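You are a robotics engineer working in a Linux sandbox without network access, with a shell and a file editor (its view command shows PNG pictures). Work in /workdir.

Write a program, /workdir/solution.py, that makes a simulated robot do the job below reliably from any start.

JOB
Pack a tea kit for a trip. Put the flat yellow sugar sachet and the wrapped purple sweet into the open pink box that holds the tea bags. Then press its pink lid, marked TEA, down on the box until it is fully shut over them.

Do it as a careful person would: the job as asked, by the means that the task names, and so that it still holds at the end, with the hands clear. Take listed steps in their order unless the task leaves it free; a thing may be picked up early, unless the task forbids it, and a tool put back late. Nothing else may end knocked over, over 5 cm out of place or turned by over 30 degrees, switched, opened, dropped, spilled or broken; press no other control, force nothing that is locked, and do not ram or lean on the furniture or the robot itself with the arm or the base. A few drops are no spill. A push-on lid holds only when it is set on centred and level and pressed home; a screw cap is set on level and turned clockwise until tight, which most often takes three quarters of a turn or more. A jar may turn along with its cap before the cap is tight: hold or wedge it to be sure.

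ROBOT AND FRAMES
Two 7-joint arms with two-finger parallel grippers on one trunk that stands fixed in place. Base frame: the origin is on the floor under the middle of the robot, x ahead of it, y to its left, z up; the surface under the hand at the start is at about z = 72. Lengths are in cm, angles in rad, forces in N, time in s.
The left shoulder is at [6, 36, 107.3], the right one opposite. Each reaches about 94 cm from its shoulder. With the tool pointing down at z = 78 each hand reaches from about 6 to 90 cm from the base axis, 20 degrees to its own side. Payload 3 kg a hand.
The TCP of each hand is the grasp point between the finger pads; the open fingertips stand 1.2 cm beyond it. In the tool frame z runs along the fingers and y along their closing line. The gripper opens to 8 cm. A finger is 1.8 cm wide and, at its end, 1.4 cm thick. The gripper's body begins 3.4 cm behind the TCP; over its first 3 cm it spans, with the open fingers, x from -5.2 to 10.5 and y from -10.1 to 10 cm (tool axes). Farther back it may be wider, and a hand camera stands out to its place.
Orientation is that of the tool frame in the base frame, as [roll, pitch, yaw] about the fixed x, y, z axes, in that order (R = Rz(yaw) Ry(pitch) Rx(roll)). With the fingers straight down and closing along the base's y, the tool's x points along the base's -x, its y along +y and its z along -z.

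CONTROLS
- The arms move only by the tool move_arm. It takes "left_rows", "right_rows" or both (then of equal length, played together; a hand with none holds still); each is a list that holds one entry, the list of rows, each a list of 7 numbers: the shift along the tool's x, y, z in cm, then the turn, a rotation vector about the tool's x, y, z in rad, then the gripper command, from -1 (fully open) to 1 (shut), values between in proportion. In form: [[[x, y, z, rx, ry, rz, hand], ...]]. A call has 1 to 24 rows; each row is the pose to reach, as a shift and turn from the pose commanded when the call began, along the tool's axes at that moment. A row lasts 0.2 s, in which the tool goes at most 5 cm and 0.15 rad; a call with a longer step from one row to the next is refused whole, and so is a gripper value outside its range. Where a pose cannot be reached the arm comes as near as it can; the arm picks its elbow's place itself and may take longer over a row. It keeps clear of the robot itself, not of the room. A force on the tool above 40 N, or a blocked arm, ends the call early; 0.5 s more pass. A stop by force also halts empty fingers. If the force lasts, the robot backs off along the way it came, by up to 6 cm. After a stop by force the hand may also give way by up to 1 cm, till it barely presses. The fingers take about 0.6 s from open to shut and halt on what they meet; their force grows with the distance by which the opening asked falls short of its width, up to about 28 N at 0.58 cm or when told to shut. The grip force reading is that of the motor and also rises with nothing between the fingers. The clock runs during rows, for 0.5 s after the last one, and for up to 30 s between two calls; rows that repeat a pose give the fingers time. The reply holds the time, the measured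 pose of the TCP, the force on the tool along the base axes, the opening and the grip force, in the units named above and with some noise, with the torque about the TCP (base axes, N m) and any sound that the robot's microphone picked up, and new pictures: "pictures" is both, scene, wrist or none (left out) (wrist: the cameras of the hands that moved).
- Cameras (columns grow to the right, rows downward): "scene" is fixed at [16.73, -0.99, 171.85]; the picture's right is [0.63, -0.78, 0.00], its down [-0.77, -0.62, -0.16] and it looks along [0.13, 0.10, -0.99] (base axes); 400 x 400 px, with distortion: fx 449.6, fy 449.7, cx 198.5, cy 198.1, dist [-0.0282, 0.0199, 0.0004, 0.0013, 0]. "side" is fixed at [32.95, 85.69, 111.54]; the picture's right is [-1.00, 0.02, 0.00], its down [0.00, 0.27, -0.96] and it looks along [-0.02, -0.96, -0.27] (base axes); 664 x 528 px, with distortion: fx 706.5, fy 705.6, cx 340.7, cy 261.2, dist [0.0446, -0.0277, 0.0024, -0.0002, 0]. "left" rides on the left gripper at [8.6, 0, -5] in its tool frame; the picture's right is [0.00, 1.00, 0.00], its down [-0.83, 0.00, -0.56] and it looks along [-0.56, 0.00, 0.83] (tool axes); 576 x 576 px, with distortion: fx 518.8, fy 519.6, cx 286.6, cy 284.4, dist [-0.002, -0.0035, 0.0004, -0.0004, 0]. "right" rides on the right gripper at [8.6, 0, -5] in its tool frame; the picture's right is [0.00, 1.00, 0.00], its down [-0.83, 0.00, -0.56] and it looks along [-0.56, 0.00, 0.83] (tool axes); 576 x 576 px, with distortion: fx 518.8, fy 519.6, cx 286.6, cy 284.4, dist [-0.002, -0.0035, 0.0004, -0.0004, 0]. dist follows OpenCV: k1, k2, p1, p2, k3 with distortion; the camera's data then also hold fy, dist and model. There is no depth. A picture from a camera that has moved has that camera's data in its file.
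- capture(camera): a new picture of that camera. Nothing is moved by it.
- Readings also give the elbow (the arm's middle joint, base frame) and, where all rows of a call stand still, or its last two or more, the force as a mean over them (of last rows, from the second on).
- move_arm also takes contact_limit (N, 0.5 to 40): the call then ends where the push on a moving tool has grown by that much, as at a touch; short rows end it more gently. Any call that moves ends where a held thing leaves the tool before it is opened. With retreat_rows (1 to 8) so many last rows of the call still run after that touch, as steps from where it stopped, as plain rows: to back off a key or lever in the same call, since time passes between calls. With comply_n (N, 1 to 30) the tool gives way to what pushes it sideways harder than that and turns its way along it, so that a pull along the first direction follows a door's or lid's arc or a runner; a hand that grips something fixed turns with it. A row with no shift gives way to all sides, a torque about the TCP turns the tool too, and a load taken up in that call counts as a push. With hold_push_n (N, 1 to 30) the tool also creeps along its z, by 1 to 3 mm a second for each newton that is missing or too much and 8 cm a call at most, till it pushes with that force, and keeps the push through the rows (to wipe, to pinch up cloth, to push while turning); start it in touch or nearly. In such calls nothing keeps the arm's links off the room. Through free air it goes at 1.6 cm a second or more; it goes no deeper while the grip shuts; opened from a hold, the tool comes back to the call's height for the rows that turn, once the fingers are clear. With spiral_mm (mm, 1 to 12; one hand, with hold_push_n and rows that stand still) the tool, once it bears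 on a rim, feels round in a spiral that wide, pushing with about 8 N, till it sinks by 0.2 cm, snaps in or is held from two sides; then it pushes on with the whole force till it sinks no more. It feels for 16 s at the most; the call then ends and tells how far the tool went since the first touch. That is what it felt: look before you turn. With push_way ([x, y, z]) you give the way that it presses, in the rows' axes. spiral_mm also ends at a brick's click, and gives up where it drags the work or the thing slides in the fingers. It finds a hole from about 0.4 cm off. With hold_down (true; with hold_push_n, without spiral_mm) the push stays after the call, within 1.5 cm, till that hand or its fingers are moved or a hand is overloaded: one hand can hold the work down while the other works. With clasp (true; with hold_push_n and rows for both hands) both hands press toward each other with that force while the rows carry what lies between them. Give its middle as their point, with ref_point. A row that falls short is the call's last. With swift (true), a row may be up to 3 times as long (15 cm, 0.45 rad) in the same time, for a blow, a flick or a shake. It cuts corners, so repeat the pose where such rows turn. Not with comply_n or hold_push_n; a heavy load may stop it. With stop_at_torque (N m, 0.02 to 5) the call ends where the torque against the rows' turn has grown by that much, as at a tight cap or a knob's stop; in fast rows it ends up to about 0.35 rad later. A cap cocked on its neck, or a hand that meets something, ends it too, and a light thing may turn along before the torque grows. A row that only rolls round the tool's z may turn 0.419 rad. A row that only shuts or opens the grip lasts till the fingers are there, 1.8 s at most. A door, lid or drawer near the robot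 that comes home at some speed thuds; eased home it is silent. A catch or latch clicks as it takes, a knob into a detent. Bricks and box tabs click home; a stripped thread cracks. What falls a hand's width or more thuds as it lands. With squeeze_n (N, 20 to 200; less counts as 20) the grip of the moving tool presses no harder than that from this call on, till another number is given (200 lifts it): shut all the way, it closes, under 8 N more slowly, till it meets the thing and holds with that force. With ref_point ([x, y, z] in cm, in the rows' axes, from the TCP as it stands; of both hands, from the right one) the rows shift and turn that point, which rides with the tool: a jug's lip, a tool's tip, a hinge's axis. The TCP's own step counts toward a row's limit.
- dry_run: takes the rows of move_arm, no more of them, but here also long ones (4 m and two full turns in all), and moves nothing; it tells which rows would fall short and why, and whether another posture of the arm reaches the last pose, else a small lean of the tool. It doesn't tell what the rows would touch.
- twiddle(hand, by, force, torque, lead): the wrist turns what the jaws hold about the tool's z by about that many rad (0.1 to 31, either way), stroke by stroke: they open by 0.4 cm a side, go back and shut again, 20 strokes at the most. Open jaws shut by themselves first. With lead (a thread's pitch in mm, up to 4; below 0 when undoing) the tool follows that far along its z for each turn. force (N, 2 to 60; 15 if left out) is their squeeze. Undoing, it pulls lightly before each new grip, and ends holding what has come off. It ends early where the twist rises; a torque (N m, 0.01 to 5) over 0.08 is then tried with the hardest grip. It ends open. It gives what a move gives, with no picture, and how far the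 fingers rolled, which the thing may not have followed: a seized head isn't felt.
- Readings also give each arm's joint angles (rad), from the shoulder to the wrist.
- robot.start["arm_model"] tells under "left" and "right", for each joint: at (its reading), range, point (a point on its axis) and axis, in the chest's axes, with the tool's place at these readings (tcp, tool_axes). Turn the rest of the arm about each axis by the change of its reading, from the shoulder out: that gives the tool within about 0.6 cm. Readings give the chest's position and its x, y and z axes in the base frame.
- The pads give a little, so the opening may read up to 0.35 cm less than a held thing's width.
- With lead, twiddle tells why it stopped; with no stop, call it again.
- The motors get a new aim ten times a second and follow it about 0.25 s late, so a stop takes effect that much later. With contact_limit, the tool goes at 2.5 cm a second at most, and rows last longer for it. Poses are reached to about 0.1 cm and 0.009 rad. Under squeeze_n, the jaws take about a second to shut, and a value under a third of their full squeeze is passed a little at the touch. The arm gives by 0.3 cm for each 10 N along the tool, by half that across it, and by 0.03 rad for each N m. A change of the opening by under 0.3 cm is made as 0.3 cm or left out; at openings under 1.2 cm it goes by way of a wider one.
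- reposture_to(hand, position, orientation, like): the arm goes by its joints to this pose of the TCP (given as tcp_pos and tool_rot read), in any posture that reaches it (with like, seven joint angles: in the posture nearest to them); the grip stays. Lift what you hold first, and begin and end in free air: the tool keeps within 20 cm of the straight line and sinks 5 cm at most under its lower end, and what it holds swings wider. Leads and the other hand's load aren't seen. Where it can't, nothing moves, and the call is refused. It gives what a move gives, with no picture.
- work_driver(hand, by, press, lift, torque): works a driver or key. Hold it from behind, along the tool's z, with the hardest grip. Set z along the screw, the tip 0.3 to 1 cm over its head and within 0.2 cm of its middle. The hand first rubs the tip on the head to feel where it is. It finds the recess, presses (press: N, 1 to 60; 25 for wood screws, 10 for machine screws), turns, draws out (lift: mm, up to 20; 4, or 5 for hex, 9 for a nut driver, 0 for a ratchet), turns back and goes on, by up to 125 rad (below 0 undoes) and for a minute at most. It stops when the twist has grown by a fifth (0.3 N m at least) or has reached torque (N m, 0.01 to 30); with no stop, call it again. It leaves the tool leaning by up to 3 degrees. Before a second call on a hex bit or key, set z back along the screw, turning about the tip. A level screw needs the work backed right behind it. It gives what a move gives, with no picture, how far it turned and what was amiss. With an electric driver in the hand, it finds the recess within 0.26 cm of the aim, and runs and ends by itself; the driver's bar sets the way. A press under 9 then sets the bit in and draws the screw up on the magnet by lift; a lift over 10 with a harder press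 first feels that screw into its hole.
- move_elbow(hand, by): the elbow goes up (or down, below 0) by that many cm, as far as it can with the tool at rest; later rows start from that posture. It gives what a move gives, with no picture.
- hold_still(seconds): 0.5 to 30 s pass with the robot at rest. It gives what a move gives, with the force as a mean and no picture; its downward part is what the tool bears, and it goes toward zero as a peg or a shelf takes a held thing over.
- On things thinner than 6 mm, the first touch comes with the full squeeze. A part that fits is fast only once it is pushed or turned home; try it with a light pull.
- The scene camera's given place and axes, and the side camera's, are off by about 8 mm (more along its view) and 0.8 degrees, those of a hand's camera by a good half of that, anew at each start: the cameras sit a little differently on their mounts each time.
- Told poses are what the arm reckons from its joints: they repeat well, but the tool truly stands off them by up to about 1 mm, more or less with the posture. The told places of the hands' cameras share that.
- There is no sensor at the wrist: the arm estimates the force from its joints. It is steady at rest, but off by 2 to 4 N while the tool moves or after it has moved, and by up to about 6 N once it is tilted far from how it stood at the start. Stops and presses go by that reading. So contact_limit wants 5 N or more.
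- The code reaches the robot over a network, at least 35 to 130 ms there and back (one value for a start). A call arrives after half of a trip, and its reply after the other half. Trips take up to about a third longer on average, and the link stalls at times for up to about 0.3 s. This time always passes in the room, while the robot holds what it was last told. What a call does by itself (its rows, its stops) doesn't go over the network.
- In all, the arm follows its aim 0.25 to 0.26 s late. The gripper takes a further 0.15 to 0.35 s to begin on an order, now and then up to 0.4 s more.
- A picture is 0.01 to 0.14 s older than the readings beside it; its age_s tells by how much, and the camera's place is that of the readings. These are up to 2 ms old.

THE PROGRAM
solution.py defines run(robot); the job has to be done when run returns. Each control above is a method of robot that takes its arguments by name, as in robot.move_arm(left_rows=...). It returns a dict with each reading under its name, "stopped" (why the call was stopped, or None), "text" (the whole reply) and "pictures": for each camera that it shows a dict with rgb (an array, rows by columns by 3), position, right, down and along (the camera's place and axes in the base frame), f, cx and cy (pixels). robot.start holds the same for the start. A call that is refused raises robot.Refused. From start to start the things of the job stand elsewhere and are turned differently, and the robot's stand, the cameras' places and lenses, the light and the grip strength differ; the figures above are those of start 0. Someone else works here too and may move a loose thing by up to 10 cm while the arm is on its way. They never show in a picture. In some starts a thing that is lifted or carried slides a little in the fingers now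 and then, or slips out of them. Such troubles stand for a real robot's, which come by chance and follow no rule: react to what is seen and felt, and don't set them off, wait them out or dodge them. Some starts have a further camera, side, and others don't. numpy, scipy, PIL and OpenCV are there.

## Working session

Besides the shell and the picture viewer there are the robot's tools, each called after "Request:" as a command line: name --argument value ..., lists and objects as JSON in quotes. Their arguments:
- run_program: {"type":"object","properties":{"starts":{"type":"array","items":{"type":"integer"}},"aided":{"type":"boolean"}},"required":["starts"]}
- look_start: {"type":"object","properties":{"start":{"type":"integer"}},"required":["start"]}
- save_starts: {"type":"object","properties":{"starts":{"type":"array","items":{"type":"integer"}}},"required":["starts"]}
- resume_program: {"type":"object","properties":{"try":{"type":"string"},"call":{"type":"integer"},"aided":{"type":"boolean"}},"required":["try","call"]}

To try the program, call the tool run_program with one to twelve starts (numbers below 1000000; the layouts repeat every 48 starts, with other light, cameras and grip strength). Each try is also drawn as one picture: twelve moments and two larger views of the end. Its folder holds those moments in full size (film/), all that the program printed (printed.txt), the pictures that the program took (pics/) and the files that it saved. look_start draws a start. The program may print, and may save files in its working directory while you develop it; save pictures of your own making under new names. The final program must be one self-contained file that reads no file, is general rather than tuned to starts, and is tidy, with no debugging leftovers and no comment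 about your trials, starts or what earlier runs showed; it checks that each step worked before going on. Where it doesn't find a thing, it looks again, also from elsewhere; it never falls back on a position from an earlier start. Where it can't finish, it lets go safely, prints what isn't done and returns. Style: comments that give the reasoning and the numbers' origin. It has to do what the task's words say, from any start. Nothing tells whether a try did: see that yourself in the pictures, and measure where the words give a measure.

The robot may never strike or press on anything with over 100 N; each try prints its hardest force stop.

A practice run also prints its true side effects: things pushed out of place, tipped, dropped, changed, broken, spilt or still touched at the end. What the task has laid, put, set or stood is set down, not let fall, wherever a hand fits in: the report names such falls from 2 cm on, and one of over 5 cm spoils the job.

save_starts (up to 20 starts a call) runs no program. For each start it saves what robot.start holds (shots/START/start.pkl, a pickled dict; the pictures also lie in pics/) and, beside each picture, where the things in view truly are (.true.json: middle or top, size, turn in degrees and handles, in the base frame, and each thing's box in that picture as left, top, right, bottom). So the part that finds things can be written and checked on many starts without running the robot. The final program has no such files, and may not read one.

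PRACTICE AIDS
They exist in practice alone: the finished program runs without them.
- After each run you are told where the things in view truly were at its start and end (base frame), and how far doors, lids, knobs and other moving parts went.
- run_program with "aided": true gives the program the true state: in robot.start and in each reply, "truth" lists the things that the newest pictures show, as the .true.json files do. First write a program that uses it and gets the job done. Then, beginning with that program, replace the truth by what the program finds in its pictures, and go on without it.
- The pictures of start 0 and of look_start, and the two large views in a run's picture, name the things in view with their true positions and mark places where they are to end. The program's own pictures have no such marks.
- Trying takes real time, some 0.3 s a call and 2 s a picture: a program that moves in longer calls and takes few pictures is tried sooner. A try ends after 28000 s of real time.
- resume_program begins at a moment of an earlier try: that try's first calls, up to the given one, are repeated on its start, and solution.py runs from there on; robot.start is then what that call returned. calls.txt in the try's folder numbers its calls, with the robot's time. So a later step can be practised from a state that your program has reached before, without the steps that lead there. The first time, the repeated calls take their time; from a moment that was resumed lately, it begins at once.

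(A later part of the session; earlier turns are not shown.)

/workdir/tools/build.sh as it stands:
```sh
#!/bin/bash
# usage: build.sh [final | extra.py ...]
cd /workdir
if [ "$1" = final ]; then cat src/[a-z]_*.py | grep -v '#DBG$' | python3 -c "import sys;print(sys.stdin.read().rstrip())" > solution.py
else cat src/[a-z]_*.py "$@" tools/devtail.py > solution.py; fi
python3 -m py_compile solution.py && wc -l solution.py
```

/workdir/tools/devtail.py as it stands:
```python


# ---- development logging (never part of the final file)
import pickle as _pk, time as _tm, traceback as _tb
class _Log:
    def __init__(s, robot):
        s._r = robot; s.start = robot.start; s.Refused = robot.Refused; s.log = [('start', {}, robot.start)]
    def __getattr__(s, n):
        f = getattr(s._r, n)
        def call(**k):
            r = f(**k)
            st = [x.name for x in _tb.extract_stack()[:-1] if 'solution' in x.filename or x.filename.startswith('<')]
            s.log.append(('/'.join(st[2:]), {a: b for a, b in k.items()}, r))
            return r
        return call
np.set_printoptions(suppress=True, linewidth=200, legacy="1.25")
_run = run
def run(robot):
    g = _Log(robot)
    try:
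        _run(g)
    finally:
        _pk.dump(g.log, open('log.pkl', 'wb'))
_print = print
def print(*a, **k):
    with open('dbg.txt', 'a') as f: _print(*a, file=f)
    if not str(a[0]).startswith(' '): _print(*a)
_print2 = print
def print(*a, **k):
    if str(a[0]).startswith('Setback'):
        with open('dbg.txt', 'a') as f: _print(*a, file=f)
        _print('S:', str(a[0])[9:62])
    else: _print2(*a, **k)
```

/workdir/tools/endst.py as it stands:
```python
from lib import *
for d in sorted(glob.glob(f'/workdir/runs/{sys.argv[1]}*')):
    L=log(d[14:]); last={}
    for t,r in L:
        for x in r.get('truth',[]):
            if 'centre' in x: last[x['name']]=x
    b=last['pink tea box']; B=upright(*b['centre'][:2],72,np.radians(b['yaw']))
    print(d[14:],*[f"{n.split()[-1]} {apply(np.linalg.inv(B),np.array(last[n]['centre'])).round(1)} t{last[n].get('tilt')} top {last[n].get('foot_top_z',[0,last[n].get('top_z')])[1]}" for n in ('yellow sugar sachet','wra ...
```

Request:
run_program --starts '[160,152,17,24,25,150,68,9]' --aided true

```text
start 160: the program ran to its end; ended at 237 s after 153 calls; force stops 0; side effects: none; picture: runs/034_start160/film.png
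truly, at the start (base frame, cm): yellow sugar sachet middle [55.0, -15.0, 72.3]; pink tea box top [43.0, 12.5, 72.3], turned -24.0 degrees; wrapped sweet middle [56.3, 10.3, 72.5], turned -152.0 degrees; pink tea box middle [43.0, 12.5, 74.3], turned -24.0 degrees; tea bag middle [43.0, 12.5, 74.4]; tea bag middle [43.0, 12.5, 73.6]; tea bag middle [43.0, 12.5, 72.8]; pink tea box lid middle [54.0, 24.0, 72.5], turned -90.0 degrees; pink sugar box lid middle [76.5, -10.0, 76.5], turned 28.0 degrees; gold-banded cup middle [69.2, 22.9, 75.5], turned 165.0 degrees; pink sugar box middle [76.5, -10.0, 74.3], turned 28.0 degrees; gold-banded cup middle [71.6, 12.6, 75.5], turned 175.0 degrees
truly, at the end (base frame, cm): yellow sugar sachet middle [43.1, 12.6, 75.2]; pink tea box top [43.0, 12.5, 72.3], turned -25.0 degrees; wrapped sweet middle [56.3, 10.3, 72.5], turned -152.0 degrees; pink tea box middle [43.0, 12.5, 74.3], turned -25.0 degrees; tea bag middle [43.0, 12.5, 74.3]; tea bag middle [43.0, 12.5, 73.6]; tea bag middle [43.0, 12.5, 72.8]; pink tea box lid middle [54.0, 24.0, 72.5], turned -90.0 degrees; gold-banded cup middle [69.2, 22.9, 75.5], turned 165.0 degrees; gold-banded cup middle [71.6, 12.6, 75.5], turned 175.0 degrees; pink sugar box lid middle [76.5, -10.0, 76.5], turned 28.0 degrees; pink sugar box middle [76.5, -10.0, 74.3], turned 28.0 degrees
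truly, parts that move: kettle base contact slides from 0 (shut) to 4 (open) mm: -0 at the start, -0 to -0 on the way, -0 at the end

start 152: the program ran to its end; ended at 209 s after 123 calls; force stops 0; side effects: none; picture: runs/034_start152/film.png
truly, at the start (base frame, cm): yellow sugar sachet middle [40.0, -20.0, 72.3]; pink tea box top [28.2, 19.8, 72.3], turned 142.0 degrees; wrapped sweet middle [53.3, -18.6, 72.5], turned 99.0 degrees; pink tea box middle [28.2, 19.8, 74.3], turned 142.0 degrees; pink sugar box lid middle [61.5, -15.0, 76.5], turned 28.0 degrees; pink sugar box middle [61.5, -15.0, 74.3], turned 28.0 degrees; water bottle middle [70.0, -41.0, 82.6], turned -90.0 degrees; kettle base contact middle [81.5, -18.0, 74.6], slid to -0.0 (shut 0.0, open 0.4); gold-banded cup middle [54.2, 17.9, 75.5], turned 165.0 degrees; small paper scrap middle [70.4, 32.7, 72.1], its own corners [[69.9, 33.8, 72.1], [69.9, 31.6, 72.1], [70.9, 31.6, 72.1], [70.9, 33.8, 72.0]], 100% lying open; black napkin holder middle [72.5, 1.5, 75.7], turned -140.0 degrees; black kettle base middle [81.5, -18.0, 73.2], turned -90.0 degrees; gold-banded cup middle [56.6, 7.6, 75.5], turned 175.0 degrees; sponge middle [57.0, -38.0, 73.6]; pink tea box lid middle [39.0, 19.0, 72.5], turned -90.0 degrees
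truly, at the end (base frame, cm): yellow sugar sachet middle [28.2, 19.8, 75.1]; pink tea box top [28.2, 19.8, 72.3], turned 142.0 degrees; wrapped sweet middle [53.3, -18.6, 72.5], turned 99.0 degrees; pink tea box middle [28.2, 19.8, 74.3], turned 142.0 degrees; tea bag middle [28.2, 19.8, 74.3]; tea bag middle [28.2, 19.8, 73.6]; tea bag middle [28.2, 19.8, 72.8]; pink tea box lid middle [39.0, 19.0, 72.5], turned -90.0 degrees; gold-banded cup middle [54.2, 17.9, 75.5], turned 165.0 degrees; gold-banded cup middle [56.6, 7.6, 75.5], turned 175.0 degrees; clear zip bag middle [68.1, 75.5, 72.9]; paper napkin middle [67.7, 75.4, 72.5], its own corners [[63.2, 80.7, 72.4], [64.9, 69.0, 72.5], [72.2, 70.0, 72.5], [70.6, 81.7, 72.5]], 100% lying open
truly, parts that move: kettle base contact slides from 0 (shut) to 4 (open) mm: -0 at the start, -0 to -0 on the way, -0 at the end

start 17: the program ran to its end; ended at 216 s after 129 calls; force stops 0; side effects: none; picture: runs/034_start17/film.png
truly, at the start (base frame, cm): yellow sugar sachet middle [40.0, -10.0, 72.3]; pink tea box top [28.9, -0.9, 72.3], turned -128.0 degrees; wrapped sweet middle [29.8, 12.6, 72.5], turned -76.0 degrees; pink tea box middle [28.9, -0.9, 74.3], turned -128.0 degrees; pink sugar box lid middle [61.5, -5.0, 76.5], turned 28.0 degrees; gold-banded cup middle [54.2, 27.8, 75.5], turned 165.0 degrees; pink sugar box middle [61.5, -5.0, 74.3], turned 28.0 degrees; small paper scrap middle [70.4, 42.7, 72.1], its own corners [[69.9, 43.8, 72.1], [69.9, 41.6, 72.1], [70.9, 41.6, 72.1], [70.9, 43.8, 72.0]], 100% lying open; pink tea box lid middle [39.0, 29.0, 72.5], turned -90.0 degrees; water bottle middle [70.0, -31.0, 82.6], turned -90.0 degrees; sponge middle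 [57.0, -28.0, 73.6]; gold-banded cup middle [56.6, 17.6, 75.5], turned 175.0 degrees; kettle base contact middle [81.5, -8.0, 74.6], slid to -0.0 (shut 0.0, open 0.4); tea bag middle [28.9, -0.9, 74.4]; black napkin holder middle [72.5, 11.5, 75.7], turned -140.0 degrees; black kettle base middle [81.5, -8.0, 73.2], turned -90.0 degrees
truly, at the end (base frame, cm): yellow sugar sachet middle [28.9, -1.0, 75.1]; pink tea box top [28.9, -0.9, 72.3], turned -128.0 degrees; wrapped sweet middle [29.8, 12.6, 72.5], turned -76.0 degrees; pink tea box middle [28.9, -0.9, 74.3], turned -128.0 degrees; tea bag middle [28.9, -0.9, 74.3]; tea bag middle [28.9, -0.9, 73.6]; tea bag middle [28.9, -0.9, 72.8]; teaspoon middle [60.0, -46.0, 72.7], turned 3.0 degrees; pink sugar box lid middle [61.5, -5.0, 76.5], turned 28.0 degrees; teaspoon middle [59.0, -41.0, 72.7], turned -1.0 degrees; pink tea box lid middle [39.0, 29.0, 72.5], turned -90.0 degrees; pink sugar box middle [61.5, -5.0, 74.3], turned 28.0 degrees; lid middle [70.0, -31.0, 93.0], turned -90.0 degrees; gold-banded cup middle [56.6, 17.6, 75.5], turned 175.0 degrees; sponge middle [57.0, -28.0, 73.6]
truly, parts that move: kettle base contact slides from 0 (shut) to 4 (open) mm: -0 at the start, -0 to -0 on the way, -0 at the end

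start 24: the program ran to its end; ended at 226 s after 143 calls; force stops 0; side effects: none; picture: runs/034_start24/film.png
truly, at the start (base frame, cm): yellow sugar sachet middle [40.0, -15.0, 72.3]; pink tea box top [30.7, 5.0, 72.3], turned 122.0 degrees; wrapped sweet middle [50.6, -16.7, 72.5], turned 57.0 degrees; pink tea box middle [30.7, 5.0, 74.3], turned 122.0 degrees; gold-banded cup middle [54.2, 22.8, 75.5], turned 165.0 degrees; lid middle [70.0, -36.0, 93.0], turned -90.0 degrees; pink tea box lid middle [39.0, 24.0, 72.5], turned -90.0 degrees; gold-banded cup middle [56.6, 12.6, 75.5], turned 175.0 degrees; pink sugar box lid middle [61.5, -10.0, 76.5], turned 28.0 degrees; pink sugar box middle [61.5, -10.0, 74.3], turned 28.0 degrees; water bottle middle [70.0, -36.0, 82.6], turned -90.0 degrees; tea bag middle [30.7, 5.0, 74.4]; sponge middle [57.0, -33.0, 73.6]; small paper scrap middle [70.4, 37.7, 72.1], its own corners [[69.9, 38.8, 72.1], [69.9, 36.6, 72.1], [70.9, 36.6, 72.1], [70.9, 38.8, 72.0]], 100% lying open; kettle base contact middle [81.5, -13.0, 74.6], slid to -0.0 (shut 0.0, open 0.4); black napkin holder middle [72.5, 6.5, 75.7], turned -140.0 degrees
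truly, at the end (base frame, cm): yellow sugar sachet middle [30.6, 4.9, 75.2]; pink tea box top [30.7, 5.0, 72.3], turned 122.0 degrees; wrapped sweet middle [50.6, -16.7, 72.5], turned 57.0 degrees; pink tea box middle [30.7, 5.0, 74.3], turned 122.0 degrees; tea bag middle [30.7, 5.0, 74.3]; tea bag middle [30.7, 5.0, 73.6]; tea bag middle [30.7, 5.0, 72.8]; pink tea box lid middle [39.0, 24.0, 72.5], turned -90.0 degrees; gold-banded cup middle [56.6, 12.6, 75.5], turned 175.0 degrees; gold-banded cup middle [54.2, 22.8, 75.5], turned 165.0 degrees; pink sugar box lid middle [61.5, -10.0, 76.5], turned 28.0 degrees; teaspoon middle [60.0, -51.0, 72.7], turned 3.0 degrees; pink sugar box middle [61.5, -10.0, 74.3], turned 28.0 degrees; teaspoon middle [59.0, -46.0, 72.7], turned -1.0 degrees; lid middle [70.0, -36.0, 93.0], turned -90.0 degrees; sponge middle [57.0, -33.0, 73.6]
truly, parts that move: kettle base contact slides from 0 (shut) to 4 (open) mm: -0 at the start, -0 to -0 on the way, -0 at the end

start 25: the program ran to its end; ended at 233 s after 154 calls; force stops 0; side effects: none; picture: runs/034_start25/film.png
truly, at the start (base frame, cm): yellow sugar sachet middle [35.0, -10.0, 72.3]; pink tea box top [36.0, 16.1, 72.3], turned 102.0 degrees; wrapped sweet middle [22.8, 19.0, 72.5], turned -98.0 degrees; pink tea box middle [36.0, 16.1, 74.3], turned 102.0 degrees; pink sugar box lid middle [56.5, -5.0, 76.5], turned 28.0 degrees; gold-banded cup middle [49.2, 27.9, 75.5], turned 165.0 degrees; pink sugar box middle [56.5, -5.0, 74.3], turned 28.0 degrees; black napkin holder middle [67.5, 11.5, 75.7], turned -140.0 degrees; small paper scrap middle [65.4, 42.7, 72.1], its own corners [[64.9, 43.8, 72.1], [64.9, 41.6,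 72.1], [65.9, 41.6, 72.1], [65.9, 43.8, 72.0]], 100% lying open; gold-banded cup middle [51.6, 17.6, 75.5], turned 175.0 degrees; pink tea box lid middle [34.0, 29.0, 72.5], turned -90.0 degrees; lid middle [65.0, -31.0, 93.0], turned -90.0 degrees; kettle base contact middle [76.5, -8.0, 74.6], slid to -0.0 (shut 0.0, open 0.4); black kettle base middle [76.5, -8.0, 73.2], turned -90.0 degrees; tea bag middle [36.0, 16.1, 74.4]; water bottle middle [65.0, -31.0, 82.6], turned -90.0 degrees
truly, at the end (base frame, cm): yellow sugar sachet middle [36.0, 16.1, 75.2]; pink tea box top [36.0, 16.1, 72.3], turned 102.0 degrees; wrapped sweet middle [22.8, 19.0, 72.5], turned -98.0 degrees; pink tea box middle [36.0, 16.1, 74.3], turned 102.0 degrees; tea bag middle [36.0, 16.1, 74.3]; tea bag middle [36.0, 16.1, 73.6]; tea bag middle [36.0, 16.1, 72.8]; pink tea box lid middle [34.0, 29.0, 72.5], turned -90.0 degrees; gold-banded cup middle [51.6, 17.6, 75.5], turned 175.0 degrees; gold-banded cup middle [49.2, 27.9, 75.5], turned 165.0 degrees; pink sugar box lid middle [56.5, -5.0, 76.5], turned 28.0 degrees; pink sugar box middle [56.5, -5.0, 74.3], turned 28.0 degrees; black napkin holder middle [67.5, 11.5, 75.7], turned -140.0 degrees; small paper scrap middle [65.4, 42.7, 72.1], its own corners [[64.9, 43.8, 72.1], [64.9, 41.6, 72.1], [65.9, 41.6, 72.1], [65.9, 43.8, 72.0]], 100% lying open; clear zip bag middle [63.1, 85.5, 72.9]; paper napkin middle [62.7, 85.4, 72.5], its own corners [[58.2, 90.7, 72.4], [59.9, 79.0, 72.5], [67.2, 80.0, 72.5], [65.6, 91.7, 72.5]], 100% lying open
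truly, parts that move: kettle base contact slides from 0 (shut) to 4 (open) mm: -0 at the start, -0 to -0 on the way, -0 at the end

start 150: the program ran to its end; ended at 225 s after 129 calls; force stops 0; side effects: none; picture: runs/034_start150/film.png
truly, at the start (base frame, cm): yellow sugar sachet middle [40.0, -10.0, 72.3]; pink tea box top [27.6, 16.5, 72.3], turned -110.0 degrees; wrapped sweet middle [25.8, -10.2, 72.5], turned 31.0 degrees; pink tea box middle [27.6, 16.5, 74.3], turned -110.0 degrees; pink tea box lid middle [39.0, 29.0, 72.5], turned -90.0 degrees; gold-banded cup middle [54.2, 27.9, 75.5], turned 165.0 degrees; gold-banded cup middle [56.6, 17.6, 75.5], turned 175.0 degrees; tea bag middle [27.6, 16.5, 74.4]; tea bag middle [27.6, 16.5, 73.6]; pink sugar box lid middle [61.5, -5.0, 76.5], turned 28.0 degrees; pink sugar box middle [61.5, -5.0, 74.3], turned 28.0 degrees; small paper scrap middle [70.4, 42.7, 72.1], its own corners [[69.9, 43.8, 72.1], [69.9, 41.6, 72.1], [70.9, 41.6, 72.1], [70.9, 43.8, 72.0]], 100% lying open; sponge middle [57.0, -28.0, 73.6]
truly, at the end (base frame, cm): yellow sugar sachet middle [27.6, 16.6, 75.2]; pink tea box top [27.6, 16.5, 72.3], turned -110.0 degrees; wrapped sweet middle [25.8, -10.2, 72.5], turned 31.0 degrees; pink tea box middle [27.6, 16.5, 74.3], turned -110.0 degrees; tea bag middle [27.6, 16.5, 74.3]; tea bag middle [27.6, 16.5, 73.6]; tea bag middle [27.6, 16.5, 72.8]; pink tea box lid middle [39.0, 29.0, 72.5], turned -90.0 degrees; gold-banded cup middle [54.2, 27.9, 75.5], turned 165.0 degrees; gold-banded cup middle [56.6, 17.6, 75.5], turned 175.0 degrees; pink sugar box lid middle [61.5, -5.0, 76.5], turned 28.0 degrees

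start 68: the program ran to its end; ended at 218 s after 136 calls; force stops 0; side effects: none; picture: runs/034_start68/film.png
truly, at the start (base frame, cm): yellow sugar sachet middle [35.0, -5.0, 72.3]; pink tea box top [23.8, 21.3, 72.3], turned -69.0 degrees; wrapped sweet middle [43.6, -5.9, 72.5], turned -57.0 degrees; pink tea box middle [23.8, 21.3, 74.3], turned -69.0 degrees; pink sugar box lid middle [56.5, 0.0, 76.5], turned 28.0 degrees; pink sugar box middle [56.5, 0.0, 74.3], turned 28.0 degrees; gold-banded cup middle [51.6, 22.6, 75.5], turned 175.0 degrees; pink tea box lid middle [34.0, 34.0, 72.5], turned -90.0 degrees; black napkin holder middle [67.5, 16.5, 75.7], turned -140.0 degrees; gold-banded cup middle [49.2, 32.9, 75.5], turned 165.0 degrees; lid middle [65.0, -26.0, 93.0], turned -90.0 degrees; tea bag middle [23.8, 21.3, 74.4]; kettle base contact middle [76.5, -3.0, 74.6], slid to -0.0 (shut 0.0, open 0.4); sponge middle [52.0, -23.0, 73.6]; black kettle base middle [76.5, -3.0, 73.2], turned -90.0 degrees; water bottle middle [65.0, -26.0, 82.6], turned -90.0 degrees
truly, at the end (base frame, cm): yellow sugar sachet middle [23.8, 21.3, 75.1]; pink tea box top [23.8, 21.3, 72.3], turned -69.0 degrees; wrapped sweet middle [43.6, -5.9, 72.5], turned -57.0 degrees; pink tea box middle [23.8, 21.3, 74.3], turned -69.0 degrees; tea bag middle [23.8, 21.3, 74.3]; tea bag middle [23.8, 21.3, 73.6]; tea bag middle [23.8, 21.3, 72.8]; pink tea box lid middle [34.0, 34.0, 72.5], turned -90.0 degrees; gold-banded cup middle [49.2, 32.9, 75.5], turned 165.0 degrees; gold-banded cup middle [51.6, 22.6, 75.5], turned 175.0 degrees; small paper scrap middle [65.4, 47.7, 72.1], its own corners [[64.9, 48.8, 72.1], [64.9, 46.6,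 72.1], [65.9, 46.6, 72.1], [65.9, 48.8, 72.0]], 100% lying open; pink sugar box lid middle [56.5, 0.0, 76.5], turned 28.0 degrees; pink sugar box middle [56.5, 0.0, 74.3], turned 28.0 degrees
truly, parts that move: kettle base contact slides from 0 (shut) to 4 (open) mm: -0 at the start, -0 to -0 on the way, -0 at the end

start 9: the program ran to its end; ended at 227 s after 139 calls; force stops 0; side effects: none; picture: runs/034_start9/film.png
truly, at the start (base frame, cm): yellow sugar sachet middle [45.0, -10.0, 72.3]; pink tea box top [37.2, 3.6, 72.3], turned 175.0 degrees; wrapped sweet middle [40.7, 20.5, 72.5], turned -79.0 degrees; pink tea box middle [37.2, 3.6, 74.3], turned 175.0 degrees; lid middle [75.0, -31.0, 93.0], turned -90.0 degrees; pink sugar box lid middle [66.5, -5.0, 76.5], turned 28.0 degrees; pink tea box lid middle [44.0, 29.0, 72.5], turned -90.0 degrees; gold-banded cup middle [59.2, 27.8, 75.5], turned 165.0 degrees; pink sugar box middle [66.5, -5.0, 74.3], turned 28.0 degrees; water bottle middle [75.0, -31.0, 82.6], turned -90.0 degrees; gold-banded cup middle [61.6, 17.6, 75.5], turned 175.0 degrees; sponge middle [62.0, -28.0, 73.6]; tea bag middle [37.2, 3.6, 74.4]; tea bag middle [37.2, 3.6, 73.6]; tea bag middle [37.2, 3.6, 72.8]; kettle base contact middle [86.5, -8.0, 74.6], slid to -0.0 (shut 0.0, open 0.4)
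truly, at the end (base frame, cm): yellow sugar sachet middle [37.2, 3.5, 75.3]; pink tea box top [37.2, 3.6, 72.3], turned 175.0 degrees; wrapped sweet middle [40.7, 20.5, 72.5], turned -79.0 degrees; pink tea box middle [37.2, 3.6, 74.3], turned 175.0 degrees; tea bag middle [37.2, 3.6, 74.3]; tea bag middle [37.2, 3.6, 73.6]; tea bag middle [37.2, 3.6, 72.8]; pink sugar box lid middle [66.5, -5.0, 76.5], turned 28.0 degrees; gold-banded cup middle [61.6, 17.6, 75.5], turned 175.0 degrees; pink sugar box middle [66.5, -5.0, 74.3], turned 28.0 degrees; pink tea box lid middle [44.0, 29.0, 72.5], turned -90.0 degrees; gold-banded cup middle [59.2, 27.8, 75.5], turned 165.0 degrees; teaspoon middle [65.0, -46.0, 72.7], turned 3.0 degrees; sponge middle [62.0, -28.0, 73.6]
truly, parts that move: kettle base contact slides from 0 (shut) to 4 (open) mm: -0 at the start, -0 to -0 on the way, -0 at the end
```

```bash
cd /workdir; for f in runs/034*/dbg.txt; do echo $f; grep "pinch\|Setback" $f; done; cd tools; python endst.py 034 | cut -c1-80
```

```text
runs/034_start150/dbg.txt
   pinch 1.4 1.42 [0.9 1.8 0.8 1.3]
   pinch 1.4 1.24 [1.  0.8 1.9 0.7]
   pinch 1.4 1.44 [0.5 0.1 0.2 0.1]
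   pinch 1.1 1.04 [1.3 1.5 1.7 1.4]
runs/034_start152/dbg.txt
   pinch 1.4 1.44 [1.3 1.  1.2 0.9]
   pinch 1.4 1.25 [0.9 0.9 0.9 1.4]
   pinch 1.4 1.37 [1.  0.5 0.4 1. ]
runs/034_start160/dbg.txt
   pinch 1.4 1.47 [0.1 0.  0.2 0. ]
   pinch 1.1 1.07 [0.3 0.2 0.2 0.1]
   pinch 0.8 0.84 [0.4 1.1 0.6 1.1]
   pinch 1.4 1.45 [0.  0.  0.1 0.1]
   pinch 1.1 1.15 [0.6 0.  0.2 0.2]
   pinch 0.8 0.8 [1.  0.8 1.4 1.4]
   pinch 1.4 1.41 [0.2 0.1 0.1 0. ]
   pinch 1.1 1.09 [0.1 0.6 0.4 0.8]
   pinch 0.8 0.57 [2.8 3.5 3.2 3. ]
runs/034_start17/dbg.txt
   pinch 1.4 1.44 [1.  1.5 1.  0.7]
   pinch 1.4 1.32 [0.7 1.3 0.8 0.1]
   pinch 1.4 1.44 [0.  0.3 0.4 0.4]
   pinch 1.1 1.12 [1.  1.  0.6 0.9]
runs/034_start24/dbg.txt
   pinch 1.4 1.22 [1.8 2.1 1.2 1.2]
   pinch 1.4 1.41 [0.1 0.5 0.2 0.4]
   pinch 1.1 1.09 [0.4 0.6 0.7 0.3]
   pinch 0.8 0.74 [2.  2.4 1.8 1.8]
   pinch 1.4 1.44 [0.  0.1 0.  0.1]
   pinch 1.1 1.15 [0.7 0.1 0.1 0.2]
   pinch 0.8 0.75 [2.6 2.3 2.  1.4]
runs/034_start25/dbg.txt
   pinch 1.4 1.42 [0.1 0.  0.2 0. ]
   pinch 1.1 1.12 [0.1 0.1 0.1 0. ]
   pinch 0.8 0.76 [1.7 1.7 2.  1.8]
   pinch 1.4 1.36 [0.  0.1 0.1 0.1]
   pinch 1.1 1.06 [0.2 0.6 0.1 0.1]
   pinch 0.8 0.8 [1.7 1.7 1.3 0.7]
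   pinch 1.4 1.4 [0.  0.  0.1 0. ]
   pinch 1.1 1.1 [0.1 0.1 0.  0. ]
   pinch 0.8 0.76 [1.7 1.5 1.5 1.4]
runs/034_start68/dbg.txt
   pinch 1.4 1.19 [1.3 1.1 1.1 1.6]
   pinch 1.4 1.39 [1.  0.8 0.6 0.2]
   pinch 1.1 1.16 [1.1 1.5 1.3 1.9]
   pinch 1.4 1.45 [0.7 0.5 0.1 0.5]
   pinch 1.1 1.1 [1.3 1.7 1.4 1.7]
runs/034_start9/dbg.txt
   pinch 1.4 1.43 [1.4 0.9 0.6 1.1]
   pinch 1.4 1.33 [0.5 0.7 0.7 0.2]
   pinch 1.1 1.09 [2.3 1.5 1.5 1.5]
   pinch 1.4 1.36 [0.1 0.1 0.  0. ]
   pinch 1.1 1.09 [0.7 0.4 0.6 0.4]
   pinch 0.8 0.71 [3.  3.3 2.7 2.8]
034_start150 | sachet [-0.1 -0.   3.2] tNone top 75.8 | sweet [25.7  7.4  0.5] t
034_start152 | sachet [0.  0.  3.1] tNone top 75.6 | sweet [-43.4  14.8   0.5] t
034_start160 | sachet [0.  0.1 3.2] tNone top 76.0 | sweet [13.   3.6  0.5] t0 t
034_start17 | sachet [0.1 0.1 3.1] tNone top 75.7 | sweet [-11.2  -7.6   0.5] t0
034_start24 | sachet [-0.   0.1  3.2] tNone top 76.0 | sweet [-28.9  -5.4   0.5]
034_start25 | sachet [0.  0.  3.2] tNone top 76.1 | sweet [ 5.6 12.3  0.5] t0 to
034_start68 | sachet [-0.  -0.   3.1] tNone top 75.7 | sweet [32.5  8.7  0.5] t0
034_start9 | sachet [-0.   0.1  3.3] tNone top 76.0 | sweet [ -2.  -17.1   0.5] 
```

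```bash
cd /workdir; tools/build.sh /dev/null
```

```text
1277 solution.py
```

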